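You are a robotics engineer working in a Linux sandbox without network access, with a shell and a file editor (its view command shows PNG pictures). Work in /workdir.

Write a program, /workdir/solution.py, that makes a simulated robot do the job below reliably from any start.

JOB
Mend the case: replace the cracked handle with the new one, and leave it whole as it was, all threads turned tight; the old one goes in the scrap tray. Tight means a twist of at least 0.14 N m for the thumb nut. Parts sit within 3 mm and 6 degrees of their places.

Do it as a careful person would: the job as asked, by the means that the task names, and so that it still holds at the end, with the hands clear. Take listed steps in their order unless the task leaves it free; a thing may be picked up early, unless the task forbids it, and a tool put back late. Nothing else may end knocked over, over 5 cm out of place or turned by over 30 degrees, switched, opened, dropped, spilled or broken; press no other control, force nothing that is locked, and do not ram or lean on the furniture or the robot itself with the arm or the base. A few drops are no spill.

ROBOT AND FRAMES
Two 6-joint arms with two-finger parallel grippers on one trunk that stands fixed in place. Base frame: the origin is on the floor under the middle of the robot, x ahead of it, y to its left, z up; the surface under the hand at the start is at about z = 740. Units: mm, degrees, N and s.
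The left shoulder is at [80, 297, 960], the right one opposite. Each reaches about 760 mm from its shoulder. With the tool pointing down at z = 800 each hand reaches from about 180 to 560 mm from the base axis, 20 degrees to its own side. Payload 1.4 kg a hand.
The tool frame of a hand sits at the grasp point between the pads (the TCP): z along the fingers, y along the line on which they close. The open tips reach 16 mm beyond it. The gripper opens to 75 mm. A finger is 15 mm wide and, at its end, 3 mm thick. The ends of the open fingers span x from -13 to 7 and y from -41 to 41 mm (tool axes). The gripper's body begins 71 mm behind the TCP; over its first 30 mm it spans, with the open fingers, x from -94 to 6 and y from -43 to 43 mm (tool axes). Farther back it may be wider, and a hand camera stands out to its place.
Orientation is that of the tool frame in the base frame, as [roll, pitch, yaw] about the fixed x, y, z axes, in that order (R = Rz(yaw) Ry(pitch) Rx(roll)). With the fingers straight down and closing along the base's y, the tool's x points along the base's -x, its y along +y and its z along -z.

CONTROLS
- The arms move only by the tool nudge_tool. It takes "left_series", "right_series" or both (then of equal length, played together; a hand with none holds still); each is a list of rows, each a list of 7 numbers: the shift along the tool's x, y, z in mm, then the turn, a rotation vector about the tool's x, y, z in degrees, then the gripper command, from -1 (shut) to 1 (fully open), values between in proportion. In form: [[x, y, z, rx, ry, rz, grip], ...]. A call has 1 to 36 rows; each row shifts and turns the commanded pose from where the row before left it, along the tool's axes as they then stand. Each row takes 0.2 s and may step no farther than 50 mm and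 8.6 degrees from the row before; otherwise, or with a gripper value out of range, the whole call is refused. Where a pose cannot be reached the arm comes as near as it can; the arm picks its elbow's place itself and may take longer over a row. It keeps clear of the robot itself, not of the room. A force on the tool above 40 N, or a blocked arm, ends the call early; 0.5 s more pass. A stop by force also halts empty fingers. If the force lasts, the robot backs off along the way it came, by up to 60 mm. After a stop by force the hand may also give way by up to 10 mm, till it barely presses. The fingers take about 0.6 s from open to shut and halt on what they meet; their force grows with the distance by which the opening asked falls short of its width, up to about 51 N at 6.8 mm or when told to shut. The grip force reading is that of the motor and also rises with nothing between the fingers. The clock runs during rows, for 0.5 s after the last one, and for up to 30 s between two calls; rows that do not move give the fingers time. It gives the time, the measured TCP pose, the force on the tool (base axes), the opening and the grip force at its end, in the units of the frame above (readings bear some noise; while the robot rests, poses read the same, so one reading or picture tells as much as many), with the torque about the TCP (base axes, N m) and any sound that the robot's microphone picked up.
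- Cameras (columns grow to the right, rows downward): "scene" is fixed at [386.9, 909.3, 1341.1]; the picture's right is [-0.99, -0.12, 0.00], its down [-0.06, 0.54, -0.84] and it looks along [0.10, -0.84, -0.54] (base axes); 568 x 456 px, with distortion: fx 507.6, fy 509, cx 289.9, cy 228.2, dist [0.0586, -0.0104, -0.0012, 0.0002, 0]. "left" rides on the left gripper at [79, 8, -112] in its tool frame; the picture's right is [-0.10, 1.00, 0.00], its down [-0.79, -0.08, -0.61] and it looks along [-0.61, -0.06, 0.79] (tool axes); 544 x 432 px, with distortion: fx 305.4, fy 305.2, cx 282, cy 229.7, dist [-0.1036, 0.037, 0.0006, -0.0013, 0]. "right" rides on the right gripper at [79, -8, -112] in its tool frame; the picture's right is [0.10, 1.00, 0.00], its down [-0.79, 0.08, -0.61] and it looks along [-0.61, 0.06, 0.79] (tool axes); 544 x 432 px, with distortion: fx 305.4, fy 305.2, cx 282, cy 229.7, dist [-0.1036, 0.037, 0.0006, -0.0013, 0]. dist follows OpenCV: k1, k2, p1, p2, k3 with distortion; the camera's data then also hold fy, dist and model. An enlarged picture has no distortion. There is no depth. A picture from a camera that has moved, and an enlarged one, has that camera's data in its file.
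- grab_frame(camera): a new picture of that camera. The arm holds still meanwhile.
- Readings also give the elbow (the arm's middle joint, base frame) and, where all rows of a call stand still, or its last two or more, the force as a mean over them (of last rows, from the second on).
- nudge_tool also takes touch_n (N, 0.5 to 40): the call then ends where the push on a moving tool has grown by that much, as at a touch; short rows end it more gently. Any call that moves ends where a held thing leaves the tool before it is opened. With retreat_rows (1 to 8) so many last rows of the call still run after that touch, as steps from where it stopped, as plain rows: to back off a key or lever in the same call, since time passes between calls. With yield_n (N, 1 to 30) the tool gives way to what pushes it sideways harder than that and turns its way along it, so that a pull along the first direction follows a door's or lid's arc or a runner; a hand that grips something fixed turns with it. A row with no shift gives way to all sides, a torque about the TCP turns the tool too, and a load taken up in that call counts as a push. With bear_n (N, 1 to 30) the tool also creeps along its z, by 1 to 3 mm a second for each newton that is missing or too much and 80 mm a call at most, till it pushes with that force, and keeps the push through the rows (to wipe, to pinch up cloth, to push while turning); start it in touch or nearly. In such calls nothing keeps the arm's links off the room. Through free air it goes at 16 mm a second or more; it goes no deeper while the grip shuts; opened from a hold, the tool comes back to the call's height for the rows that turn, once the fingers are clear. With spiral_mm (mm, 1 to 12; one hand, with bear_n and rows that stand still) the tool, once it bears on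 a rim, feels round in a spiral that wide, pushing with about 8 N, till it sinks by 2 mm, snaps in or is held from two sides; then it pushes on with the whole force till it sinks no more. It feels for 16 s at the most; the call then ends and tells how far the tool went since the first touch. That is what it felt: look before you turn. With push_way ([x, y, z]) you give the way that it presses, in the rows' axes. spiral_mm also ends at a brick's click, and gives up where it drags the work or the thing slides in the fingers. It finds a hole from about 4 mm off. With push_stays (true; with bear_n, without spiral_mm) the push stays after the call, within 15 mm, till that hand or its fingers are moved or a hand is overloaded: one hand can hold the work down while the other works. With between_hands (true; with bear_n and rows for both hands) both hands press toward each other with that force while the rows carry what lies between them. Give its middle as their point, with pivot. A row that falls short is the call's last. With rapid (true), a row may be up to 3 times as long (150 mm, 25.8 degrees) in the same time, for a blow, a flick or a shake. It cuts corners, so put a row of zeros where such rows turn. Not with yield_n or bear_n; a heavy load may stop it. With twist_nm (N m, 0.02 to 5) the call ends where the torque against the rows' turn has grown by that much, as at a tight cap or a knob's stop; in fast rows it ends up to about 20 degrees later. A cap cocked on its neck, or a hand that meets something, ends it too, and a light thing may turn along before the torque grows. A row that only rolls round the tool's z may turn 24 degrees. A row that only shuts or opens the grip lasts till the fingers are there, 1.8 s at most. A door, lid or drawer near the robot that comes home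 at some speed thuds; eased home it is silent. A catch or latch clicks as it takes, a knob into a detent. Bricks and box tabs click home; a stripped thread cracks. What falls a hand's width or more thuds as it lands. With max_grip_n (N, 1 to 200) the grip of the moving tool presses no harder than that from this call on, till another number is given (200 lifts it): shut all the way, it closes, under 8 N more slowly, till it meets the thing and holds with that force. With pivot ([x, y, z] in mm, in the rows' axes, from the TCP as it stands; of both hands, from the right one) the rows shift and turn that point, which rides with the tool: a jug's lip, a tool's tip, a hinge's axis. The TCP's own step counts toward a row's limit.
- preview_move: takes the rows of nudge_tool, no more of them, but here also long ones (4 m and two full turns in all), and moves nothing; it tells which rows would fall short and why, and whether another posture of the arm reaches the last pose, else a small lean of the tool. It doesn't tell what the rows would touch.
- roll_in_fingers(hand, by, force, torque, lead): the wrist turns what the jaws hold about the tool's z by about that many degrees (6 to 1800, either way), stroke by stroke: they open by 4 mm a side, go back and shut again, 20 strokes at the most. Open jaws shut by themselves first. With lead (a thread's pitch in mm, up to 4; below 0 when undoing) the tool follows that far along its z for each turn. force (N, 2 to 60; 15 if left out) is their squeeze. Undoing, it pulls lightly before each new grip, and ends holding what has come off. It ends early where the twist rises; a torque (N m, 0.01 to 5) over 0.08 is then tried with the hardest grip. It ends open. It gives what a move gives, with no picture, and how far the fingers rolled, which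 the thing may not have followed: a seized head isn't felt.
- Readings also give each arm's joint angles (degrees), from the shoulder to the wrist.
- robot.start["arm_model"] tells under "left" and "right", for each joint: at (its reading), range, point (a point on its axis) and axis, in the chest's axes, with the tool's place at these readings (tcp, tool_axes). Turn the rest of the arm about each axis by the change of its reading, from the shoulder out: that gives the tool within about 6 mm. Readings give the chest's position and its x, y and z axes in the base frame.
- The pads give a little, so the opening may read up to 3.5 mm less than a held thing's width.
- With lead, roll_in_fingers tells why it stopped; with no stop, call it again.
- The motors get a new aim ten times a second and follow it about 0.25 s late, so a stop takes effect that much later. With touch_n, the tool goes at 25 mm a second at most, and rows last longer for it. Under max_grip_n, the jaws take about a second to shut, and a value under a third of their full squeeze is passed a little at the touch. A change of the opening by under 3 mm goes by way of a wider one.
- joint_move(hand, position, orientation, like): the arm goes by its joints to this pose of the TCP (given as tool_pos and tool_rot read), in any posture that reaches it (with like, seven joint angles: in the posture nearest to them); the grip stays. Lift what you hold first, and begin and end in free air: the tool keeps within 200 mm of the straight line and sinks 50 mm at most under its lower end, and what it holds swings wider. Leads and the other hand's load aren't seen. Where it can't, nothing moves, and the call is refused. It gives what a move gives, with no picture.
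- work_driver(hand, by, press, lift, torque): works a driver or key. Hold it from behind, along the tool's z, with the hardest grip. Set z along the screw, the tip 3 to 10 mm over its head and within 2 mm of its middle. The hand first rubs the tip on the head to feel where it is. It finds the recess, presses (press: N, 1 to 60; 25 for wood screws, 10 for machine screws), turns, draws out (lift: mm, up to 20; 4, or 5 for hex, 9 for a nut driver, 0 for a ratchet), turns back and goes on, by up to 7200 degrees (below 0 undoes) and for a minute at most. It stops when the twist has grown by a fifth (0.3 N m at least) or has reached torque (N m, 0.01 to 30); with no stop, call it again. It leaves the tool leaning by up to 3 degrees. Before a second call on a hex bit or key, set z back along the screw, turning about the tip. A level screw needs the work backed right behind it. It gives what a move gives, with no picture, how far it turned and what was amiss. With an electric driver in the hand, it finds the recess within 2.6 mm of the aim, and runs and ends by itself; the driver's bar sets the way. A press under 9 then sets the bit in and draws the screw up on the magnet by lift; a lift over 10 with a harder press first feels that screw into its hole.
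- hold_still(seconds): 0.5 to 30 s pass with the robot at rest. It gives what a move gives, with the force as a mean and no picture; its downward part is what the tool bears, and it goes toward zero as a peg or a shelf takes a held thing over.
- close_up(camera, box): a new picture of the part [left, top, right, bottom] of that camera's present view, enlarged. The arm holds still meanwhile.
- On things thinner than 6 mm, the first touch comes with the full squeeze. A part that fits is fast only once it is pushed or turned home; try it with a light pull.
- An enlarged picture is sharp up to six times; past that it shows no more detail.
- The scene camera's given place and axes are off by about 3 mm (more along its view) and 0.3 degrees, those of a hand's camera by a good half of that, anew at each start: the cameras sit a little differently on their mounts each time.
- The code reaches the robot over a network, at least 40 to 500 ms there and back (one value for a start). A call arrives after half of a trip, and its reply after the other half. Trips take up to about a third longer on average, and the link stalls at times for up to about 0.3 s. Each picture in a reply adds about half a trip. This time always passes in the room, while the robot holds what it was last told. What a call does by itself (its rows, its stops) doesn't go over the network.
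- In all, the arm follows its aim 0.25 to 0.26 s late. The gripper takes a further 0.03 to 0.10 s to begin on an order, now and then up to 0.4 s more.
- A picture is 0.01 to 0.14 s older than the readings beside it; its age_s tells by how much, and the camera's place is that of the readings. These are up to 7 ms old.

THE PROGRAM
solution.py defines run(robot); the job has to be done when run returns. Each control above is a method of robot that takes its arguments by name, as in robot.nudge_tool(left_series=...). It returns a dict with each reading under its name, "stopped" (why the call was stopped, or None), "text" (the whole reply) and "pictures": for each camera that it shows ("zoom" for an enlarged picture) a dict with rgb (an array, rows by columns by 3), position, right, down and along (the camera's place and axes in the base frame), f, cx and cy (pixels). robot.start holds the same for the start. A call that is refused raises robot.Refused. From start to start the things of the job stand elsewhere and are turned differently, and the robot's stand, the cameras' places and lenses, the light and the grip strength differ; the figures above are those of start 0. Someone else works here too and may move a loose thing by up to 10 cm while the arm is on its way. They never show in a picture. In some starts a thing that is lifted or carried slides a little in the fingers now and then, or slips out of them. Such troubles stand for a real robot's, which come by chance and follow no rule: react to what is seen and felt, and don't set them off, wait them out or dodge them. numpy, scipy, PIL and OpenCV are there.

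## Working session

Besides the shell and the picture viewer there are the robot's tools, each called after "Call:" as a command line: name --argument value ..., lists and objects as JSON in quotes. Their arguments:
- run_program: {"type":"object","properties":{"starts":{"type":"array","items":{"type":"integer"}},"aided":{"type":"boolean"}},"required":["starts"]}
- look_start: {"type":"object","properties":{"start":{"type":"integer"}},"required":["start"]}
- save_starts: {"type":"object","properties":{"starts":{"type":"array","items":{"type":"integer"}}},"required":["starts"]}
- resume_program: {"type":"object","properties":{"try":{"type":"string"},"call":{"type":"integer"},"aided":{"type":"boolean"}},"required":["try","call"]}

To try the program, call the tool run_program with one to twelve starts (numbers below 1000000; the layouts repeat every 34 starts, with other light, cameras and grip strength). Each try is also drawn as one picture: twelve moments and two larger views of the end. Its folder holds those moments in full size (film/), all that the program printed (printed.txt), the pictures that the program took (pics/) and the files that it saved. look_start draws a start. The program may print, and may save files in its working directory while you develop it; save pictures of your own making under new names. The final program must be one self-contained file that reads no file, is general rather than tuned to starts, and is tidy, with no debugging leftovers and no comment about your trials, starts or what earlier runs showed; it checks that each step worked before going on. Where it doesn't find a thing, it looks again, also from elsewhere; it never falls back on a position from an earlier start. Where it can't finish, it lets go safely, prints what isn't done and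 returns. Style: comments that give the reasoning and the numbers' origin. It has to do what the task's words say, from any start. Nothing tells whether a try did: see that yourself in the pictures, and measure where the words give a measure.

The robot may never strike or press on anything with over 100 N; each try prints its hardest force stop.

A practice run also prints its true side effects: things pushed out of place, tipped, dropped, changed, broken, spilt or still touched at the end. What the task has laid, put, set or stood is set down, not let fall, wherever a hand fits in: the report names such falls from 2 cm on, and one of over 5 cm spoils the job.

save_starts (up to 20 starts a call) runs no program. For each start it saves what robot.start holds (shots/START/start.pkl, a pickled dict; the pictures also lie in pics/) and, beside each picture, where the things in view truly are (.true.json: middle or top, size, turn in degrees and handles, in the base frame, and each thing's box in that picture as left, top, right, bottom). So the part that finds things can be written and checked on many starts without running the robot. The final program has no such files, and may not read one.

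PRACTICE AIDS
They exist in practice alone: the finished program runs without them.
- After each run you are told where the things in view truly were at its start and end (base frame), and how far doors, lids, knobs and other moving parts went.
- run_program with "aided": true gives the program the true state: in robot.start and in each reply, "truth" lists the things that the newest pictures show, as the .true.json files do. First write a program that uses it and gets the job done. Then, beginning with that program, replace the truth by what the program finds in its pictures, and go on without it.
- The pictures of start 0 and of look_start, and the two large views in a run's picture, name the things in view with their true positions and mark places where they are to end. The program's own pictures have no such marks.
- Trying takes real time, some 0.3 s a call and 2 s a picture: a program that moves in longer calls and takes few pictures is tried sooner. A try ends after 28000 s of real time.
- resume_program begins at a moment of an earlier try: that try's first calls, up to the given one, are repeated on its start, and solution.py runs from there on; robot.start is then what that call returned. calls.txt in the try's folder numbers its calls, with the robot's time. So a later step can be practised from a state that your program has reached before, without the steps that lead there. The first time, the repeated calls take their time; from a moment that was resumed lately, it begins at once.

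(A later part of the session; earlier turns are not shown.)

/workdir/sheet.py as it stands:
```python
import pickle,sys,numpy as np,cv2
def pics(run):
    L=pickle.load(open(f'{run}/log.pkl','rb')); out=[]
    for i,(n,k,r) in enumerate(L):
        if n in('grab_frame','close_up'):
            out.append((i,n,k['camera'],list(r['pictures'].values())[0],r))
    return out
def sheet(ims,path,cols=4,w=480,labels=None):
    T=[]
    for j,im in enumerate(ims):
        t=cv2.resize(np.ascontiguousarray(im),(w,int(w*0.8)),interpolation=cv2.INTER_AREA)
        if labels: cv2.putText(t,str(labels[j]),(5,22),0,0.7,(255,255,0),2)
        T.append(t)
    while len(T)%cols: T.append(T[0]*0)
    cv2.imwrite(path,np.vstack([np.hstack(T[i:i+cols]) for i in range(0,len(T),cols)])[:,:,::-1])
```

```bash
cd /workdir && cat src/e_job.py src/f_nut.py
```

```text
# ---------------------------------------------------------------- the workbench

def leaning(yaw, tilt):
    """Fingers down, facing `yaw`, then tipped forward about the line on which they close."""
    return yawed(yaw) @ rot([0, -tilt, 0]) @ DOWN


class Bench:
    """The robot with its two hands, and the case as they see it."""

    def __init__(self, robot):
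        self.robot, self.readings = robot, dict(robot.start)
        self.tracker = Tracker(robot.start)
        self.left, self.right = Hand(self, "left"), Hand(self, "right")

    def call(self, control, **arguments):
        reply = getattr(self.robot, control)(**arguments)
        self.readings.update(reply)
        return reply

    def on_case(self, x, y, z):
        return self.tracker.case() @ frame([x, y, z])

    def other(self, hand):
        return self.right if hand is self.left else self.left

    def rise(self, hand):
        """Straight up, till the fingertips are well above a handle on the lid."""
        pose = hand.pose
        lack = LID_Z + 85 - pose[2, 3]
        if lack > 5:
            hand.fly(raised(pose, min(20, lack)), hand.within_reach(raised(pose, lack)))

    def park(self, hand):
        """Take a hand to its own side, clear of the other one."""
        rest = frame([260, 300 * hand.side, 1000], DOWN)
        if apart(hand.pose, rest) > 30:
            self.rise(hand)
            hand.travel(rest)

    def go(self, hand, target):
        """Bring a hand to a pose above everything on the table, with the other one out of the way."""
        self.park(self.other(hand))
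        self.rise(hand)
        hand.travel(hand.within_reach(target))

    def survey(self, hand):
        """Let a hand find the case and its own fingers, from as many places as it takes."""
        hand.opening = OPEN
        for x, y, z, tilt in ((335, 70, 1050, 20), (380, 0, 1020, 15), (350, 200, 1050, 20), (270, 50, 1030, 10)):
            self.go(hand, frame([x, y * hand.side, z], leaning(0, tilt)))
            hand.calibrated = hand.calibrated or hand.calibrate()
            if hand.calibrated and hand.look(search=True).seams:
                hand.ready = True
                return
        raise Trouble(f"the {hand.name} hand's camera did not find the case")

    def prepare(self, hand):
        if not hand.ready:
            self.survey(hand)

    def seek(self, hand, finder, around, what):
        """Find a thing on the table near `around`, from one place after another."""
        self.prepare(hand)
        hand.opening = hand.opening and OPEN
        aside = [(0, 0), (-90, 0), (70, 0), (0, 110), (0, -110), (-150, 0)]
        guess = around
        while aside:
            # From here the camera sees from 210 mm before the point to 200 mm beyond it.
            point = guess[:2, 3] if guess is not around else around[:2, 3] + aside.pop(0)
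            x, y = point - hand.arm.points[0, :2]
            yaw = np.degrees(np.arctan2(y, x)) / 2
            self.go(hand, frame([*point, 1020], yawed(yaw)) @ frame([-min(110, x - 130), 0, 0], leaning(0, 5)))
            place, share = finder(hand.look(), frame([*point, TABLE_Z]))
            trace(">> seek", what, place[:3, 3], heading(place), share)
            if share > 0.5:
                return place
            guess = place if share > 0.25 and guess is around else around
        raise Trouble(f"the {what} was not found")


# ---------------------------------------------------------------- the thumb nuts

def nut_grip(yaw, tilt):
    """The tool's pose for holding a nut, seen from the middle of the nut's underside."""
    # The nut's axis runs through the fingertips' edge (z 16), 7 mm from its lower corner,
    # and that corner stays 1.5 mm above the nut's underside.
    return frame([0, 0, 1.5 + 7 * np.sin(np.radians(tilt))], leaning(yaw, tilt)) @ frame([0, 0, -16])


class Nut:
    """The work on one thumb nut.  Places are those of its underside, in the lid's frame."""
    GAP = 34.0                                # 7 mm clear of the nut on either side
    STEP = 13.0                               # degrees a row; the arm keeps to the arc at this pace
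    CLEAR = STUD_TOP + 10                     # the height at which it is carried

    def __init__(self, bench, side):
        self.bench, self.side = bench, side
        self.name = "left thumb nut" if side > 0 else "right thumb nut"
        self.stud = np.array([0, side * STUD_Y, 0])
        self.hand = self.tilt = self.low = self.high = self.held = self.place = None

    def plan(self):
        """Choose the hand, the tilt and the span of yaw that give the longest strokes."""
        bench, best = self.bench, (-np.inf,)
        for hand in (bench.left, bench.right):
            x, y = bench.on_case(*self.stud)[:2, 3] - hand.arm.points[0, :2]
            ahead = np.degrees(np.arctan2(y, x)) - heading(bench.tracker.case())
            for tilt in (10, 15, 20, 25, 30, 35):
                def reaches(yaw):
                    grip = nut_grip(yaw, tilt)
                    return hand.margin(*[bench.on_case(0, self.stud[1], z) @ grip for z in (FOOT, FOOT + 20)]) > 6

                ends = [ahead + sense * 10 * len(list(takewhile(reaches, ahead + sense * np.arange(10, 101, 10))))
                        for sense in (-1, 1)]
                merit = ends[1] - ends[0] - 2 * tilt + 25 * (hand.side == self.side) - 40 * (tilt > 30)
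                if merit > best[0] and ends[1] - ends[0] >= 40:
                    best = merit, hand, tilt, *ends
        if len(best) == 1:
            raise Trouble(f"the {self.name} is out of reach")
        self.hand, self.tilt, self.low, self.high = best[1:]
        trace(">> plan", self.name, self.hand.name, best[2:])

    @property
    def middle(self):
        return (self.low + self.high) / 2

    def tool(self, place, yaw):
        return self.bench.on_case(*place) @ nut_grip(yaw, self.tilt)

    def on_stud(self, height):
        return self.stud + [0, 0, height]

    def gripped(self):
        return 16 < self.hand.gap < 22        # 20 mm across, less what the pads give

    def in_fingers(self):
        """Where the held nut is now."""
        return apply(inv(self.bench.tracker.case()) @ self.hand.pose, self.held)

    def see(self, place, across, up):
        """Where an upright nut stands that is expected within so many mm of `place`, or None."""
        case = self.bench.tracker.case()
        view = self.hand.zoom(apply(case, place + [0, 0, 7]), 22)
        d, _, found = fit([view], NUT, lambda d: [frame(-place - d) @ inv(case) @ view.pose],
                          np.diag([across, across, up]) ** 2.0, (30, 12, 4), noise=1.5)
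        trace("   nut", place + d, d, len(found))
        return place + d if len(found) >= 9 else None

    def hover(self, place):
        """Choose the hand and bring it, open, above a place; anew if the case has been moved."""
        bench = self.bench
        for _ in range(4):
            planned = bench.tracker.case()
            self.plan()
            bench.prepare(self.hand)
            self.hand.opening = self.GAP
            bench.go(self.hand, self.tool([place[0], place[1], 75], self.middle))
            if not self.hand.look().seams:
                bench.survey(self.hand)
            elif apart(planned, bench.tracker.case()) < 20:
                return
        raise Trouble(f"no clear view of the case above the {self.name}")

    def straddle(self, place, yaw):
        """Bring the open fingers down round the nut at `place`; where it truly is, or None."""
        hand = self.hand
        for _ in range(3):
            hand.fly(self.tool(place + [0, 0, 22], yaw))
            if not hand.look().seams:
                self.hover(place)
                hand = self.hand
                continue
            seen = self.see(place, 3, 3)
            if seen is None:
                return None
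            hand.land(self.tool(seen + [0, 0, 20], yaw), mm=(2.5, 2.5, 4))
            hand.fly(self.tool(seen, yaw), mm=8)
            if self.settle(seen, yaw):
                return seen
        raise Trouble(f"the fingers did not get round the {self.name}")

    def settle(self, place, yaw):
        """With the open fingers round the nut: look, and set them right."""
        self.bench.tracker.loosen(0.3, 0.1)   # turning a nut may drag the case a little
        return self.hand.look().seams and self.hand.land(self.tool(place, yaw), mm=(2.5, 2.5, 2))

    def arc(self, start, end, height, climb=0.0, step=STEP, **options):
        """Set the grip, then swing round the stud from one yaw to another."""
        hand, count = self.hand, int(np.ceil(abs(end - start) / step))
        reads = [hand.to_read(self.tool(self.on_stud(height + climb * k), start + (end - start) * k))[0]
                 for k in np.arange(1, count + 1) / count]
        return hand.play([hand.row()] + hand.rows(reads, 30, step + 0.5), rapid=step > 8, **options)

    def regrip(self, start, end, height):
        """Let go, swing back for the next stroke and set the fingers round the nut again; its height."""
        self.hand.opening = self.GAP
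        if self.arc(start, end, height + 1.5) and self.settle(self.on_stud(height), end):
            return height
        return self.find_on_stud(height, end)

    def find_on_stud(self, height, yaw):
        self.hand.shift([0, 0, 20])
        place = self.straddle(self.on_stud(height), yaw)
        if place is None or np.linalg.norm(place[:2] - self.stud[:2]) > 4:
            raise Trouble(f"the {self.name} is not on its stud")
        return float(np.clip(place[2], FOOT, STUD_TOP))

    def comes_off(self, yaw):
        """Pull lightly (some 7 N) on the held nut and see whether it follows."""
        hand = self.hand
        self.held = inv(nut_grip(yaw, self.tilt))[:3, 3]
        hand.look(touching=True)
        start, aim = self.in_fingers()[2], hand.aim
        for pull in (14, 6):
            hand.shift([0, 0, pull], mm=7)
            hand.look(touching=True)
            rise = self.in_fingers()[2] - start
            trace(">> pull", pull, rise, hand.gap)
            if not 2.5 < rise < 6:            # an engaged nut gives under 2 mm
                break
        if rise > 4.5 and self.gripped():
            return True
        hand.play(hand.rows([aim], 7, 4))
        return False

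    def undo(self):
        """Turn the nut off its stud; it ends in the fingers."""
        self.hover(self.stud)
        height = self.find_on_stud(FOOT, self.low)
        for _ in range(int(12 * 360 / (self.high - self.low))):
            hand, climb = self.hand, (self.high - self.low) / 360
            hand.opening = 0
            turned = self.arc(self.low, self.high, height, climb, max_grip_n=200) and self.gripped()
            trace(">> undo", height, turned, hand.gap, truth(self.bench))
            if turned:
                height = min(height + climb, STUD_TOP)
                if height > STUD_TOP - 0.8 and self.comes_off(self.high):
                    return
                height = self.regrip(self.high, self.low, height)
            else:
                hand.grip(self.GAP)
                height = self.find_on_stud(height, self.low)
        raise Trouble(f"the {self.name} does not come off")

    def measure_held(self):
        """See how the nut sits in the fingers; False if it is not there."""
        hand = self.hand
        hand.look()
        seen = self.see(self.in_fingers(), 2, 2) if self.gripped() else None
        if seen is not None:
            self.held = apply(inv(hand.pose) @ self.bench.tracker.case(), seen)
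        return seen is not None

    def carrying(self, place, yaw):
        """The tool's pose that has the held nut at `place`."""
        R = self.tool(place, yaw)[:3, :3]
        return frame(self.bench.on_case(*place)[:3, 3] - R @ self.held, R)

    def swing(self, place, start, end):
        """Poses that turn the held nut, at one place, from one yaw to another."""
        return [self.carrying(place, yaw) for yaw in np.linspace(start, end, int(abs(end - start) / 7.5) + 2)[1:]]

    def lift_clear(self):
        for _ in range(4):
            lack = self.CLEAR - self.in_fingers()[2]
            if lack < 2:
                break
            self.hand.shift([0, 0, lack + 1], mm=7)

    def set_aside(self):
        """Stand the held nut on the lid, between the handle's foot and the front seam."""
        hand, spot = self.hand, self.stud + [-42, 0, 0]
        if self.measure_held():
            self.lift_clear()
            hand.glide(self.carrying(spot + [0, 0, self.CLEAR], self.high))
            hand.glide(*self.swing(spot + [0, 0, self.CLEAR], self.high, self.middle))
            hand.fly(self.carrying(spot + [0, 0, 7], self.middle), mm=8)
        if self.measure_held():
            hand.land(self.carrying(spot + [0, 0, 5], self.middle), mm=(3, 3, 2))
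            hand.shift([0, 0, -self.in_fingers()[2] - 4], mm=4)
            hand.shift([0, 0, 3])
        hand.grip(self.GAP)
        hand.shift([0, 0, 28])
        hand.look()
        self.place = self.see(spot, 4, 0.3)
        trace(">> parked", self.place, truth(self.bench))
        if self.place is None:
            raise Trouble(f"the {self.name} was lost")

    def pick_up(self):
        self.hover(self.place)
        for _ in range(3):
            place = self.straddle(self.place, self.middle)
            if place is None:
                raise Trouble(f"the {self.name} is not where it was put")
            hand = self.hand
            hand.land(self.tool(place * [1, 1, 0] + [0, 0, 0.5], self.middle), mm=(1.5, 1.5, 1.5))
            hand.grip(0, max_grip_n=200)
            self.held = apply(inv(hand.pose) @ self.bench.tracker.case(), place * [1, 1, 0])
            if self.gripped():
                return
            hand.grip(self.GAP)
        raise Trouble(f"the fingers did not get hold of the {self.name}")

    def start_thread(self):
        """Set the held nut on its stud and turn it on by a stroke; False if it was lost."""
        hand, above, yaw = self.hand, self.on_stud(self.CLEAR), self.middle
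        for _ in range(6):
            self.lift_clear()
            hand.glide(self.carrying(above, yaw), *self.swing(above, yaw, self.high))
            if not self.measure_held():
                return False
            hand.land(self.carrying(self.on_stud(STUD_TOP + 4), self.high), mm=(0.9, 0.9, 2))
            trace(">> over", self.in_fingers(), truth(self.bench))
            # 6 mm of command past the stud's end press with about 3 N.
            hand.shift([0, 0, STUD_TOP - 6 - self.in_fingers()[2]], mm=4)
            hand.glide(*self.swing(self.on_stud(STUD_TOP), self.high, self.low), twist_nm=0.15)
            hand.shift([0, 0, 6])
            held, yaw = self.held, self.low
            if not self.comes_off(self.low) and self.gripped():
                return True
            self.held = held
        raise Trouble(f"the {self.name} does not take its thread")

    def screw_down(self):
        """Turn the started nut down stroke by stroke, and then tight."""
        climb = (self.low - self.high) / 360
        height, yaw = STUD_TOP + climb, self.low
        for _ in range(int(-12 / climb)):
            height = self.regrip(yaw, self.high, height)
            hand = self.hand
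            hand.opening = 0
            done = self.arc(self.high, self.low, height, climb, twist_nm=0.2, max_grip_n=33)
            yaw = self.yaw()
            trace(">> screw", height, done, yaw, hand.gap, hand.reading("moment"), truth(self.bench))
            if self.gripped():
                height = max(height + (yaw - self.high) / 360, FOOT)
            if not done and self.gripped():
                height = self.regrip(yaw, self.middle + 20, height)
                seen, yaw = self.see(self.on_stud(height), 0.7, 2), self.middle + 20
                height = height if seen is None else max(seen[2], FOOT)
                if height < FOOT + 1.2 and self.tighten():
                    return
                yaw = self.yaw()
        raise Trouble(f"the {self.name} did not get tight")

    def yaw(self):
        closing = (inv(self.bench.tracker.case()) @ self.hand.pose)[:3, 1]
        return np.degrees(np.arctan2(-closing[0], closing[1]))

    def tighten(self):
        """Turn on slowly with a grip that slips at about 0.35 N m; True if the nut held against it."""
        hand, twists = self.hand, []
        hand.grip(0, max_grip_n=33)
        before = hand.reading("moment")[2]
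        for start in (20, 5, -10):
            self.arc(self.middle + start, self.middle + start - 15, FOOT, step=4)
            twists.append(hand.reading("moment")[2])
        trace(">> tighten", before, twists, hand.gap, truth(self.bench))
        return self.gripped() and np.median(twists) > 0.2

    def let_go(self):
        self.hand.grip(self.GAP)
        self.hand.shift([0, 0, 25])
```

```bash
cd /workdir && cat src/g_handle.py exp.py src/z_dev.py dev.py
```

```text
# ---------------------------------------------------------------- the handles

def bar_grip(flip, pitch, roll):
    """The tool's pose on the middle of a handle's bar, in the handle's frame."""
    return frame([0, 0, BAR_Z], yawed(flip) @ rot([roll, 0, 0]) @ leaning(0, pitch)) @ frame([4, 0, -2])


class Handle:
    """The carrying of one handle, upright, from where it stands to where it belongs."""
    GAP = 40.0
    CARRY_Z = LID_Z + 26                      # its feet then clear the studs and the nuts on the lid
    # Corners of the fingers, the gripper's body and the camera, in the tool's frame.
    HULL = np.array([(x, s * y, z) for s in (1, -1) for x, y, z in (
        (7, 24, 16), (-13, 24, 16), (7, 27, -30), (-45, 27, -30), (7, 30, -55), (-70, 30, -55), (6, 43, -71),
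        (-44, 43, -71), (-94, 43, -71), (-94, 43, -101), (100, 30, -95), (60, 30, -90))])
    GRIPS = sorted((np.hypot(pitch - 5, 1.3 * roll), flip, pitch, roll)
                   for flip in (0, 180) for pitch in range(-25, 46, 5) for roll in range(-35, 36, 5))

    def __init__(self, bench, name):
        self.bench, self.name = bench, name
        self.hand = self.grip = self.turn = None

    def clear(self, tool):
        """Whether the gripper keeps 6 mm off the table, the tray's rim and the case with its nuts."""
        points = apply(tool, self.HULL)
        x, y, z = apply(inv(self.bench.tracker.case()), points).T
        in_case = (np.abs(x) < WALL_X + 12) & (np.abs(y) < WALL_Y + 8) & (z < 20)
        return not in_case.any() and points[2:, 2].min() > TABLE_Z + TRAY_FLOOR + 10

    def route(self, start, goal):
        """The handle's poses on its way: up, across while it turns, and down."""
        first, last = (raised(T, self.CARRY_Z - T[2, 3]) for T in (start, goal))
        d = difference(last, first)
        return [start] + [displaced(first, d * k) for k in (0, 0.25, 0.5, 0.75, 1)] + [goal]

    def plan(self, start, goal):
        """Choose the hand and the most upright grip that reach all the way."""
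        for _, flip, pitch, roll in self.GRIPS:
            grip = bar_grip(flip, pitch, roll)
            for hand in (self.bench.left, self.bench.right):
                if not self.clear(start @ grip) or hand.margin(start @ grip) < 6:
                    continue
                for turn in (frame(), frame(R=yawed(180))):
                    route = [T @ grip for T in self.route(start, goal @ turn)]
                    if self.clear(route[-1]) and all(hand.margin(T) > 5 for T in route[::-1]):
                        self.hand, self.grip, self.turn = hand, grip, turn
                        trace(">> plan", self.name, hand.name, flip, pitch, roll)
                        return
        raise Trouble(f"no hand can carry the {self.name} to its place")

    def gripped(self):
        return 9 < self.hand.gap < 24

    def pick_up(self, start, goal):
        """Take the handle, which stands at about `start`, by its bar; where it stood."""
        bench = self.bench
        for _ in range(4):
            self.plan(start, goal)
            hand, planned = self.hand, start
            bench.prepare(hand)
            hand.opening = self.GAP
            bench.go(hand, raised(start @ self.grip, max(60, LID_Z + 45 - start[2, 3])))
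            for height in (45, 0):
                start, share = refit_on_table(hand.look(), HANDLE, start, 5)
                trace(">> refit", start[:3, 3], heading(start), share)
                hand.fly(raised(start @ self.grip, height), mm=20)
            hand.land(start @ self.grip, mm=(2, 2, 2))
            hand.grip(0, max_grip_n=200)
            trace(">> took", hand.gap, truth(bench, "handle"))
            if self.gripped():
                self.grip = inv(start) @ hand.pose
                return start
        raise Trouble(f"the fingers did not get hold of the {self.name}")

    def pose(self):
        return self.hand.pose @ inv(self.grip)

    def measure_held(self, watcher=None, touching=False):
        """See how the handle hangs in the fingers, also through the other hand's camera."""
        hand = self.hand
        views = [hand.look(touching)] + ([watcher.look()] if watcher else [])
        bar, expected = frame([0, 0, BAR_Z]), self.pose()

        def handle(d):
            return expected @ bar @ frame(d[:3], rot(d[3:6])) @ inv(bar)

        def cameras(d):
            # Looking along the lid, the carrying hand may not see where it is in that direction.
            own = shifted(views[0].pose, expected[:3, 0] * d[6])
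            return [inv(handle(d)) @ pose for pose in [own] + [view.pose for view in views[1:]]]

        d, after, found = fit(views, HANDLE, cameras, np.diag([4, 2, 2, 4, 3, 2, 3 if watcher else 0.01]) ** 2.0,
                              (20, 10, 4, 3), noise=0.6)
        trace(">> held", d, np.sqrt(np.diag(after)), len(found), [v.seams for v in views], truth(self.bench, "handle"))
        self.grip = inv(handle(d)) @ hand.pose
        for n, (v, c) in enumerate(zip(views, cameras(d))): keep(v, HANDLE, c)
        return len(found)

    def watch(self):
        """Bring the other hand to where its camera sees both studs from the front."""
        bench, watcher = self.bench, self.bench.other(self.hand)
        watcher.opening = OPEN
        facing = bench.tracker.case() @ frame(R=yawed(-35 * watcher.side))
        watcher.travel(watcher.within_reach(facing @ frame([-175, 0, 175], leaning(0, 30))))
        return watcher

    def holes(self):
        """Where the two holes' lower rims are, from the feet of their studs."""
        holes = apply(inv(self.bench.tracker.case()) @ self.pose(), [[STUD_Y, 0, 0], [-STUD_Y, 0, 0]])
        return holes - [[0, STUD_Y * np.sign(y), 0] for y in holes[:, 1]]

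    def carry(self, start, goal):
        hand = self.hand
        route = self.route(start, goal @ self.turn)
        hand.move(route[1] @ self.grip, mm=12)
        for _ in range(3):
            lack = self.CARRY_Z - self.pose()[2, 3]
            if lack > 3:
                hand.shift([0, 0, lack])
        if self.gripped():
            hand.glide(*[T @ self.grip for T in route[2:-1]], mm=25, degrees=6)
            hand.aim = displaced(hand.aim, 0.5 * difference(hand.read, hand.aim))
        trace(">> carried", hand.gap, truth(self.bench, "handle"))
        if not self.gripped():
            raise Trouble(f"the {self.name} slipped out of the fingers")

    def let_go(self):
        self.hand.shift([0, 0, 3])
        self.hand.grip(self.GAP)
        self.hand.shift([0, 0, 40], mm=15)

    def set_down(self, goal):
        """Lower the handle till it stands, which shows as the hand staying behind its command."""
        hand, goal = self.hand, goal @ self.turn
        hand.fly(raised(goal, 40) @ self.grip, mm=20)
        hand.land(raised(goal, 40) @ self.grip, mm=(4, 4, 10))
        hand.fly(raised(goal, 8) @ self.grip, mm=15)
        for _ in range(4):
            before = hand.pose[2, 3]
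            hand.shift([0, 0, -7], mm=4)
            if before - hand.pose[2, 3] < 3 and self.pose()[2, 3] < goal[2, 3] + 8:
                break
        trace(">> down", self.pose()[:3, 3], truth(self.bench, "handle"))
        self.let_go()

    def seat(self):
        return self.bench.tracker.case() @ frame(R=yawed(90)) @ self.turn

    def put_on_studs(self):
        """Lower the handle's holes over both studs, which they take from about 1.5 mm off."""
        hand, watcher = self.hand, self.watch()
        for _ in range(5):
            self.measure_held(watcher)
            hand.glide(raised(self.seat(), STUD_TOP + 5) @ self.grip, mm=6)
            self.measure_held(watcher)
            hand.land(raised(self.seat(), STUD_TOP + 3) @ self.grip, mm=(0.8, 0.8, 2))
            trace(">> above", self.holes().ravel(), truth(self.bench, "handle"))
            hand.shift([0, 0, STUD_TOP - 6 - self.holes()[:, 2].mean()], mm=3)
            for _ in range(5):
                self.measure_held(watcher, touching=True)
                heights = self.holes()[:, 2]
                trace(">> pressed", self.holes().ravel(), truth(self.bench, "handle"))
                if heights.max() < 3:
                    return
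                miss = difference(self.seat() @ self.grip, hand.pose)
                if heights.max() < STUD_TOP - 3:          # both studs are in: on down
                    miss[:3] = 0, 0, -heights.mean() - 3
                else:                                     # it rests on a stud's end: slide it there
                    miss[2:5] = min(0, -2 - (hand.aim[2, 3] - hand.read[2, 3])), 0, 0
                hand.play(hand.rows([displaced(hand.aim, miss)], 2, 1))
            hand.glide(raised(hand.pose, STUD_TOP + 8 - heights.min()), mm=5)
        raise Trouble(f"the {self.name} does not go over the studs")

def run(robot):
    b = Bench(robot); nuts = [Nut(b, 1), Nut(b, -1)]
    b.survey(b.left)
    for nut in nuts:
        nut.undo(); nut.set_aside()
    mark(b, 'undone', *nuts)
    seat = lambda: b.tracker.case() @ frame(R=yawed(90))
    tray = raised(b.seek(b.right, find_tray, b.on_case(-50, -245, TABLE_Z - LID_Z), "scrap tray"), TRAY_FLOOR)
    old = Handle(b, "cracked handle")
    start = old.pick_up(seat(), tray); old.carry(start, tray); old.set_down(tray)
    start = b.seek(b.left, find_new_handle, b.on_case(-30, 240, TABLE_Z - LID_Z), "new handle")
    new = Handle(b, "new handle")
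    start = new.pick_up(start, seat()); new.carry(start, seat())
    mark(b, 'over', *nuts, new)
    new.put_on_studs(); new.let_go()
    mark(b, 'seated', *nuts, new)
    for nut in nuts:
        nut.pick_up()
        if not nut.start_thread(): raise Trouble('nut lost')
        nut.screw_down(); nut.let_go()
    b.park(b.left); b.park(b.right)

# ---------------- development logging ----------------
import pickle
np.set_printoptions(suppress=True, precision=2, linewidth=200)
LOG = []
_OUT = open('trace.txt', 'w')
def trace(*a): print(*a, file=_OUT, flush=True)
_STD = ('clock', 'left_', 'right_', 'chest', 'left joints', 'right joints')
class Spy:
    def __init__(s, robot):
        s.robot = robot; s.start = robot.start; s.Refused = robot.Refused; s.last = dict(robot.start); s.h = 'left'
        LOG.append(('start', {}, robot.start))
    def __getattr__(s, name):
        def f(**k):
            try: r = getattr(s.robot, name)(**k)
            except s.robot.Refused as e:
                trace(name, 'REFUSED', e); raise
            s.last.update(r); L = dict(s.last)
            if 'pictures' in L: L['pictures'] = {a: {c: d for c, d in b.items() if c != 'rgb' or name in ('close_up', 'grab_frame')} for a, b in L['pictures'].items()}
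            LOG.append((name, k, L))
            extra = [l for l in r['text'].split('\n') if not l.startswith(_STD)]
            if name not in ('grab_frame', 'close_up'):
                h = s.h = k.get('hand') or ('left' if 'left_series' in k else 'right' if 'right_series' in k else s.h)
                trace(f'#{len(LOG)-1}', name[:6], h[0], {a: b for a, b in k.items() if 'series' not in a and a != 'hand'} or '', 't', L['clock'], L[h + '_tool_pos'], L[h + '_tool_rot'], 'F', L[h + '_ft_force'], 'M', L[h + '_moment'][2], 'gap', L[h + '_finger_gap'], L[h + '_finger_force'], r['stopped'] or '', extra or '')
            else: trace(f'#{len(LOG)-1} pic', k['camera'][0])
            return r
        return f
_run = run
def run(robot):
    try: _run(Spy(robot))
    finally:
        pickle.dump(LOG, open("log.pkl", "wb"))
def truth(b, *names):
    names = names or ('nut',)
    return [(t['name'][:2], t['centre'], t['yaw'], t['tilt']) for t in b.readings.get('truth', []) if any(n in t['name'] for n in names) and 'centre' in t]
def _plain(o): return {k: (('hand', v.name) if isinstance(v, Hand) else v) for k, v in vars(o).items() if isinstance(v, (Hand, np.ndarray, np.generic, dict, list, tuple, float, int, str, bool, type(None))) and k not in ('arms', 'readings', 'part', 'left', 'right')}
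def mark(b, name, *more):
    trace('== mark', name, 'call', len(LOG) - 1)
    pickle.dump([_plain(o) for o in (b, b.tracker, b.left, b.right) + more], open(f'state_{name}.pkl', 'wb'))
def restore(b, run, name, *more):
    for o, d in zip((b, b.tracker, b.left, b.right) + more, pickle.load(open(f'/workdir/runs/{run}/state_{name}.pkl', 'rb'))):
        vars(o).update({k: getattr(b, v[1]) if isinstance(v, tuple) and v[:1] == ('hand',) else v for k, v in d.items()})
def resume(robot, run):
    now = robot.start; robot.start = pickle.load(open(f'/workdir/runs/{run}/log.pkl', 'rb'))[0][2]
    b = Bench(robot); b.readings.update(now); return b
def keep(v, model, cam):
    im = cv2.resize((255 * (v.rgb / 255) ** .7).astype(np.uint8), None, fx=2, fy=2, interpolation=cv2.INTER_CUBIC)
    for p in (v.project(model.outline(cam[:3, 3], 2)[0], cam) + .5) * 2 - .5:
        if np.abs(p).max() < 5000: cv2.circle(im, tuple(int(round(c * 16)) for c in p), 20, (0, 255, 255), -1, cv2.LINE_AA, 4)
    keep.n = getattr(keep, 'n', 0) + 1
    cv2.imwrite(f'k{len(LOG)-1:03d}_{keep.n}.jpg', im[:, :, ::-1])
from sheet import *
import time,json
from scipy.optimize import least_squares
TR=[]
def trace(*a): TR.append(a)
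for f in ('a_base','b_view','c_hand','d_hand','e_job','f_nut','g_handle'): exec(open(f'/workdir/src/{f}.py').read())
np.set_printoptions(suppress=True,precision=2,linewidth=200)
def readpose(r,h): return frame(r[h+'_tool_pos'],Rotation.from_euler('xyz',r[h+'_tool_rot'],degrees=True).as_matrix())
class Fake:
    def __init__(s,st): s.start=st
def replay(run,upto=10**9):
    """yield (idx, hand, view, job) for each picture, with the tracker following"""
    L=pickle.load(open(run+'/log.pkl','rb')); j=Bench(Fake(L[0][2])); cal=set()
    for i,(n,k,r) in enumerate(L[:upto]):
        if i==0: continue
        j.readings.update(r)
        if n=='close_up' and k['camera']!='scene':
            h=getattr(j,k['camera']); j.call=lambda *a,**kk: r
            if k['box']==[150,130,410,338] and not h.calibrated: h.calibrated=h.calibrate(); continue
            if k['box']==[0,0,544,432]:
                v=h.look(search=not h.ready); h.ready=h.ready or bool(v.seams)
            else: v=h.picture(); v.seams=None
            yield i,h,v,j
def draw(v,model,cam,col=(255,0,0),im=None,g=0.6,up=1):
    if im is None: im=cv2.resize((255*(v.rgb/255)**g).astype(np.uint8),None,fx=up,fy=up,interpolation=cv2.INTER_CUBIC)
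    for p in (v.project(model.outline(cam[:3,3],2)[0],cam)+.5)*up-.5:
        if np.abs(p).max()<5000: cv2.circle(im,tuple(int(round(c*16)) for c in p),20,col,-1,cv2.LINE_AA,4)
    return im
```

```bash
cd /workdir && for s in 36 48; do echo "=== $s"; grep -E '^(>>|==|   nut)' runs/014_start$s/trace.txt | tail -12 | cut -c1-220; echo ...; tail -42 runs/014_start$s/trace.txt | cut -c1-220; done
```

```text
=== 36
   nut [-0.93 98.01 13.98] [-0.93 -1.99  1.53] 21
   nut [-0.9  97.86 14.11] [-0.9  -2.14  1.66] 20
>> screw 13.0 True -128.65389976492816 19.0 [-0.06, -0.07, 0.04] [('th', [414.0, 101.0, 857.0], -140.0, 0), ('th', [375.0, -99.0, 847.0], -151.0, 0)]
   nut [-0.92 97.96 13.43] [-0.92 -2.04  0.98] 21
>> screw 13.0 True -129.28618468044954 19.1 [-0.05, 0.07, 0.08] [('th', [414.0, 101.0, 856.0], 21.0, 0), ('th', [375.0, -99.0, 847.0], -151.0, 0)]
>> screw 12.44555196444536 True -129.0932911261193 18.7 [-0.05, 0.03, 0.05] [('th', [414.0, 101.0, 856.0], -177.0, 0), ('th', [375.0, -99.0, 847.0], -151.0, 0)]
   nut [-0.95 97.95 12.42] [-0.95 -2.05  0.53] 18
>> screw 12.417130143176573 True -128.98179889071127 18.7 [-0.12, -0.1, 0.04] [('th', [414.0, 101.0, 855.0], -16.0, 0), ('th', [375.0, -99.0, 847.0], -151.0, 0)]
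>> screw 11.863527623704538 True -129.0124542792373 19.0 [0.07, 0.01, 0.06] [('th', [414.0, 101.0, 855.0], 145.0, 0), ('th', [375.0, -99.0, 847.0], -151.0, 0)]
   nut [-0.94 97.94 11.33] [-0.94 -2.06  0.02] 17
   nut [-0.92 97.8  11.45] [-0.92 -2.2   0.14] 17
   nut [-0.95 97.81 11.6 ] [-0.95 -2.19  0.29] 16
...
#336 nudge_ l  t 602.9 [414.0, 98.9, 891.0] [178.9, 10.3, -109.0] F [-3.1, 1.8, -1.4] M -0.03 gap 33.9 0.0  
#337 nudge_ l  t 604.5 [414.9, 98.0, 876.2] [179.5, 10.2, -108.9] F [-4.1, 2.8, -0.6] M -0.03 gap 33.9 0.1  
#338 pic l
   seams 25 True [25, 25, 25, 25] 0 [411.56  -7.77  -0.73] [ 0.52  0.8   0.39  0.01 -0.    0.16]
#339 nudge_ l  t 606.4 [414.1, 97.2, 872.9] [179.3, 10.2, -108.9] F [1.8, -0.2, 2.1] M -0.01 gap 33.9 0.1  
#340 nudge_ l  t 607.5 [413.5, 96.7, 871.1] [179.3, 10.2, -109.0] F [-0.3, 0.5, 0.7] M -0.02 gap 33.9 0.0  
#341 nudge_ l {'rapid': True, 'twist_nm': 0.2, 'max_grip_n': 33} t 612.4 [416.8, 104.7, 869.4] [-179.1, 9.6, 51.9] F [-2.5, 2.1, -1.5] M 0.04 gap 18.7 30.3  
>> screw 12.417130143176573 True -128.98179889071127 18.7 [-0.12, -0.1, 0.04] [('th', [414.0, 101.0, 855.0], -16.0, 0), ('th', [375.0, -99.0, 847.0], -151.0, 0)]
#342 nudge_ l {'rapid': True} t 617.1 [416.0, 98.9, 870.9] [179.5, 10.5, -109.1] F [4.6, -3.5, 1.2] M -0.09 gap 33.7 0.1  
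#343 pic l
   seams 24 True [24, 24, 24, 24] 0 [411.8   -7.76  -0.72] [-0.43 -0.05 -0.21  0.02  0.07 -0.07]
#344 nudge_ l {'rapid': True, 'twist_nm': 0.2, 'max_grip_n': 33} t 623.2 [416.2, 104.6, 870.2] [-179.2, 10.3, 52.1] F [-5.2, 2.7, 0.7] M 0.06 gap 19.0 29.4  
>> screw 11.863527623704538 True -129.0124542792373 19.0 [0.07, 0.01, 0.06] [('th', [414.0, 101.0, 855.0], 145.0, 0), ('th', [375.0, -99.0, 847.0], -151.0, 0)]
#345 nudge_ l {'rapid': True} t 627.7 [417.1, 99.5, 869.3] [179.5, 10.5, -109.0] F [-2.4, 1.0, -0.5] M -0.03 gap 33.9 0.1  
#346 pic l
   seams 22 False [22, 22, 0, 0] 0 [412.07  -7.59  -0.69] [-0.44 -0.32 -0.15 -0.05  0.01 -0.13]
#347 nudge_ l  t 630.7 [415.6, 99.6, 886.5] [178.8, 10.5, -109.2] F [1.3, -0.8, -0.3] M -0.04 gap 33.9 0.0  
#348 nudge_ l  t 631.8 [415.5, 99.9, 886.4] [178.7, 10.5, -109.2] F [1.1, -0.3, -1.1] M 0.0 gap 33.9 0.1  
#349 pic l
   seams 26 True [26, 26, 26, 26] 0 [412.03  -7.54  -0.66] [ 0.15 -0.14 -0.23  0.02 -0.06 -0.06]
#350 pic l
   nut [-0.94 97.94 11.33] [-0.94 -2.06  0.02] 17
#351 nudge_ l  t 634.7 [416.2, 97.6, 875.5] [179.6, 10.4, -108.8] F [0.5, -1.1, 0.9] M -0.05 gap 33.9 0.0  
#352 pic l
   seams 21 False [21, 21, 0, 0] 0 [411.8   -7.53  -0.7 ] [ 0.43 -0.   -0.15  0.02 -0.05  0.13]
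#353 nudge_ l  t 637.3 [413.9, 101.0, 885.8] [178.5, 10.6, -108.8] F [-0.7, 0.4, -2.4] M 0.02 gap 33.9 0.1  
#354 pic l
   seams 24 True [24, 24, 25, 24] 0 [411.75  -7.36  -0.69] [ 0.17 -0.35 -0.24 -0.08 -0.06 -0.01]
#355 pic l
   nut [-0.92 97.8  11.45] [-0.92 -2.2   0.14] 17
#356 nudge_ l  t 639.6 [415.3, 98.5, 892.8] [179.5, 10.4, -108.8] F [4.2, -1.8, 1.1] M 0.03 gap 33.9 0.1  
#357 nudge_ l  t 641.2 [415.2, 97.6, 875.9] [-179.9, 10.3, -108.7] F [1.4, -0.2, 1.8] M 0.0 gap 33.9 0.0  
#358 pic l
   seams 21 False [21, 21, 0, 0] 0 [411.66  -7.36  -0.72] [ 0.17  0.    0.21  0.02 -0.04  0.09]
#359 nudge_ l  t 643.5 [414.9, 99.4, 889.3] [179.0, 10.4, -108.8] F [-3.1, 2.0, -1.4] M 0.03 gap 33.9 0.1  
#360 pic l
   seams 28 True [28, 28, 28, 28] 0 [411.56  -7.33  -0.72] [ 0.33 -0.07  0.06  0.03 -0.13  0.02]
#361 pic l
   nut [-0.95 97.81 11.6 ] [-0.95 -2.19  0.29] 16
#362 nudge_ l  t 646.3 [414.0, 97.4, 873.3] [179.3, 10.4, -108.9] F [0.3, 0.0, 1.6] M -0.01 gap 33.9 0.0  
#363 pic l
   seams 21 False [21, 21, 24, 24] 0 [411.41  -7.31  -0.76] [ 0.29 -0.    0.18 -0.01 -0.05  0.13]
=== 48
>> undo 9.030163657730126 True 18.3 [('th', [473.0, 203.0, 847.0], -158.0, 0), ('th', [515.0, 0.0, 854.0], 149.0, 0)]
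>> undo 9.36349699106346 True 19.0 [('th', [473.0, 203.0, 847.0], -158.0, 0), ('th', [515.0, 0.0, 854.0], -87.0, 0)]
>> undo 9.696830324396794 True 18.5 [('th', [473.0, 203.0, 847.0], -158.0, 0), ('th', [515.0, 0.0, 854.0], 33.0, 0)]
>> undo 10.030163657730128 True 18.3 [('th', [473.0, 203.0, 847.0], -158.0, 0), ('th', [515.0, 0.0, 855.0], 153.0, 0)]
>> undo 10.363496991063462 True 18.6 [('th', [473.0, 202.0, 847.0], -158.0, 0), ('th', [515.0, 0.0, 855.0], -87.0, 0)]
>> undo 10.696830324396796 True 19.0 [('th', [473.0, 202.0, 847.0], -158.0, 0), ('th', [515.0, 0.0, 855.0], 33.0, 0)]
>> undo 11.03016365773013 True 18.6 [('th', [473.0, 202.0, 847.0], -158.0, 0), ('th', [515.0, 0.0, 856.0], 153.0, 0)]
>> undo 11.363496991063464 True 18.7 [('th', [473.0, 202.0, 847.0], -158.0, 0), ('th', [515.0, 0.0, 856.0], -87.0, 0)]
>> undo 11.696830324396798 True 18.8 [('th', [473.0, 202.0, 847.0], -158.0, 0), ('th', [515.0, 0.0, 856.0], 33.0, 0)]
   nut [ -2.83 -98.1   12.46] [-2.83  1.9   0.43] 26
>> undo 12.456496948585245 False 0.0 [('th', [473.0, 202.0, 847.0], -158.0, 0), ('th', [515.0, 0.0, 856.0], 37.0, 0)]
   nut [ -7.46 -96.89  12.93] [-7.46  3.11  0.47] 28
...
>> undo 11.363496991063464 True 18.7 [('th', [473.0, 202.0, 847.0], -158.0, 0), ('th', [515.0, 0.0, 856.0], -87.0, 0)]
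#128 nudge_ r {'rapid': True} t 223.9 [503.5, 21.1, 890.9] [175.0, 33.1, 153.6] F [-6.1, -6.9, -0.9] M 0.08 gap 33.9 0.0  
#129 pic r
   seams 22 True [22, 22, 22, 22] 0 [507.52  95.44  -0.93] [ 0.39 -0.48  0.5  -0.05  0.04 -0.05]
#130 nudge_ r  t 225.1 [503.9, 22.1, 887.8] [175.3, 32.8, 153.9] F [-7.8, -8.2, -2.7] M 0.0 gap 33.9 0.1  
#131 nudge_ r  t 225.9 [502.9, 23.2, 885.8] [175.4, 32.8, 153.9] F [0.1, 0.7, 0.3] M 0.03 gap 33.9 0.0  
#132 nudge_ r  t 226.7 [502.3, 22.6, 883.5] [175.9, 32.5, 154.2] F [2.3, 1.3, 0.6] M -0.03 gap 33.9 0.0  
#133 nudge_ r {'rapid': True, 'max_grip_n': 200} t 230.0 [518.3, 9.9, 883.2] [-170.9, 32.6, -78.8] F [-9.1, -3.4, -4.2] M -0.12 gap 18.8 52.2  
>> undo 11.696830324396798 True 18.8 [('th', [473.0, 202.0, 847.0], -158.0, 0), ('th', [515.0, 0.0, 856.0], 33.0, 0)]
#134 nudge_ r {'rapid': True} t 233.0 [502.7, 22.9, 890.1] [174.6, 33.0, 153.9] F [-8.1, -7.1, -2.7] M 0.06 gap 34.0 0.1  
#135 pic r
   seams 21 True [21, 21, 21, 21] 0 [507.33  95.61  -0.94] [ 0.35 -0.36  1.07 -0.   -0.11 -0.03]
#136 nudge_ r  t 234.1 [502.9, 22.9, 886.2] [175.4, 32.6, 154.0] F [-1.1, -0.9, 0.6] M 0.01 gap 34.0 0.0  
#137 nudge_ r  t 234.9 [502.7, 23.8, 885.3] [175.6, 32.5, 154.1] F [2.9, 1.6, 1.1] M 0.1 gap 34.0 0.1  
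#138 nudge_ r  t 235.7 [500.5, 21.6, 877.7] [176.6, 32.2, 154.6] F [2.3, 2.7, 0.3] M 0.0 gap 34.0 0.1  
#139 nudge_ r  t 236.6 [503.3, 24.3, 886.8] [175.5, 32.5, 154.1] F [-2.8, -2.4, -0.7] M 0.02 gap 34.0 0.0  
#140 nudge_ r  t 237.4 [501.4, 22.2, 879.6] [176.4, 32.2, 154.5] F [2.5, 1.7, 0.5] M -0.03 gap 34.0 0.0  
#141 nudge_ r  t 238.2 [501.9, 22.7, 880.0] [176.2, 32.9, 154.0] F [-1.4, -0.9, -0.7] M 0.02 gap 34.0 0.2  
#142 nudge_ r  t 239.4 [504.2, 23.4, 906.6] [175.1, 33.2, 153.3] F [5.8, 5.7, 1.6] M -0.01 gap 34.0 0.1  
#143 nudge_ r  t 240.3 [501.8, 23.1, 906.0] [175.5, 32.7, 154.0] F [2.7, 3.3, 0.4] M 0.0 gap 34.0 0.0  
#144 pic r
   seams 22 True [12, 22, 22, 22] 0 [507.77  95.38  -0.9 ] [-0.97  0.4  -1.12  0.03  0.15  0.02]
#145 pic r
   nut [ -2.83 -98.1   12.46] [-2.83  1.9   0.43] 26
#146 nudge_ r  t 242.1 [499.8, 22.7, 883.6] [176.1, 32.6, 154.4] F [3.9, 3.0, -0.3] M 0.03 gap 34.0 0.0  
#147 pic r
   seams 25 True [20, 20, 25, 25] 0 [507.63  96.98  -1.04] [ 0.06 -0.38 -1.78  0.22 -0.06  0.05]
#148 nudge_ r  t 243.1 [500.5, 24.8, 888.3] [175.5, 32.8, 154.1] F [-4.7, -5.6, -2.3] M 0.05 gap 34.0 0.0  
#149 nudge_ r {'rapid': True, 'max_grip_n': 200} t 246.4 [520.8, 12.6, 899.9] [-170.0, 33.1, -78.5] F [-8.7, -3.9, -1.2] M -0.08 gap 0.0 40.1  
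>> undo 12.456496948585245 False 0.0 [('th', [473.0, 202.0, 847.0], -158.0, 0), ('th', [515.0, 0.0, 856.0], 37.0, 0)]
#150 nudge_ r  t 247.6 [518.6, 11.7, 895.3] [-171.0, 32.7, -78.9] F [-3.0, -1.7, 0.0] M -0.01 gap 33.9 0.0  
#151 nudge_ r  t 248.8 [517.9, 11.2, 916.3] [-170.9, 32.7, -78.8] F [-4.5, -2.1, 0.0] M 0.04 gap 33.9 0.1  
#152 nudge_ r  t 252.7 [503.3, 24.5, 912.7] [175.4, 33.1, 153.9] F [-7.1, -6.9, -2.6] M 0.03 gap 33.9 0.0  
#153 pic r
   seams 17 True [0, 0, 0, 17] 0 [514.   96.   -1.1] [-1.18  0.19 -0.7   0.17  0.5   0.26]
#154 pic r
   nut [ -7.46 -96.89  12.93] [-7.46  3.11  0.47] 28
#155 nudge_ r  t 253.9 [502.1, 24.5, 906.9] [175.8, 32.7, 153.7] F [0.0, -0.8, 0.2] M 0.05 gap 33.9 0.1  
#156 nudge_ r  t 255.2 [503.0, 23.4, 882.1] [176.0, 32.9, 153.7] F [4.8, 5.6, 1.2] M -0.05 gap 33.9 0.1  
#157 pic r
   seams 20 True [10, 20, 21, 21] 0 [509.24  94.93  -0.92] [ 0.19  0.08 -0.63 -0.05  0.13 -0.01]
#158 nudge_ r  t 256.2 [498.4, 24.1, 885.8] [175.9, 32.9, 153.6] F [-4.0, -3.1, -2.4] M -0.06 gap 33.9 0.0  
```

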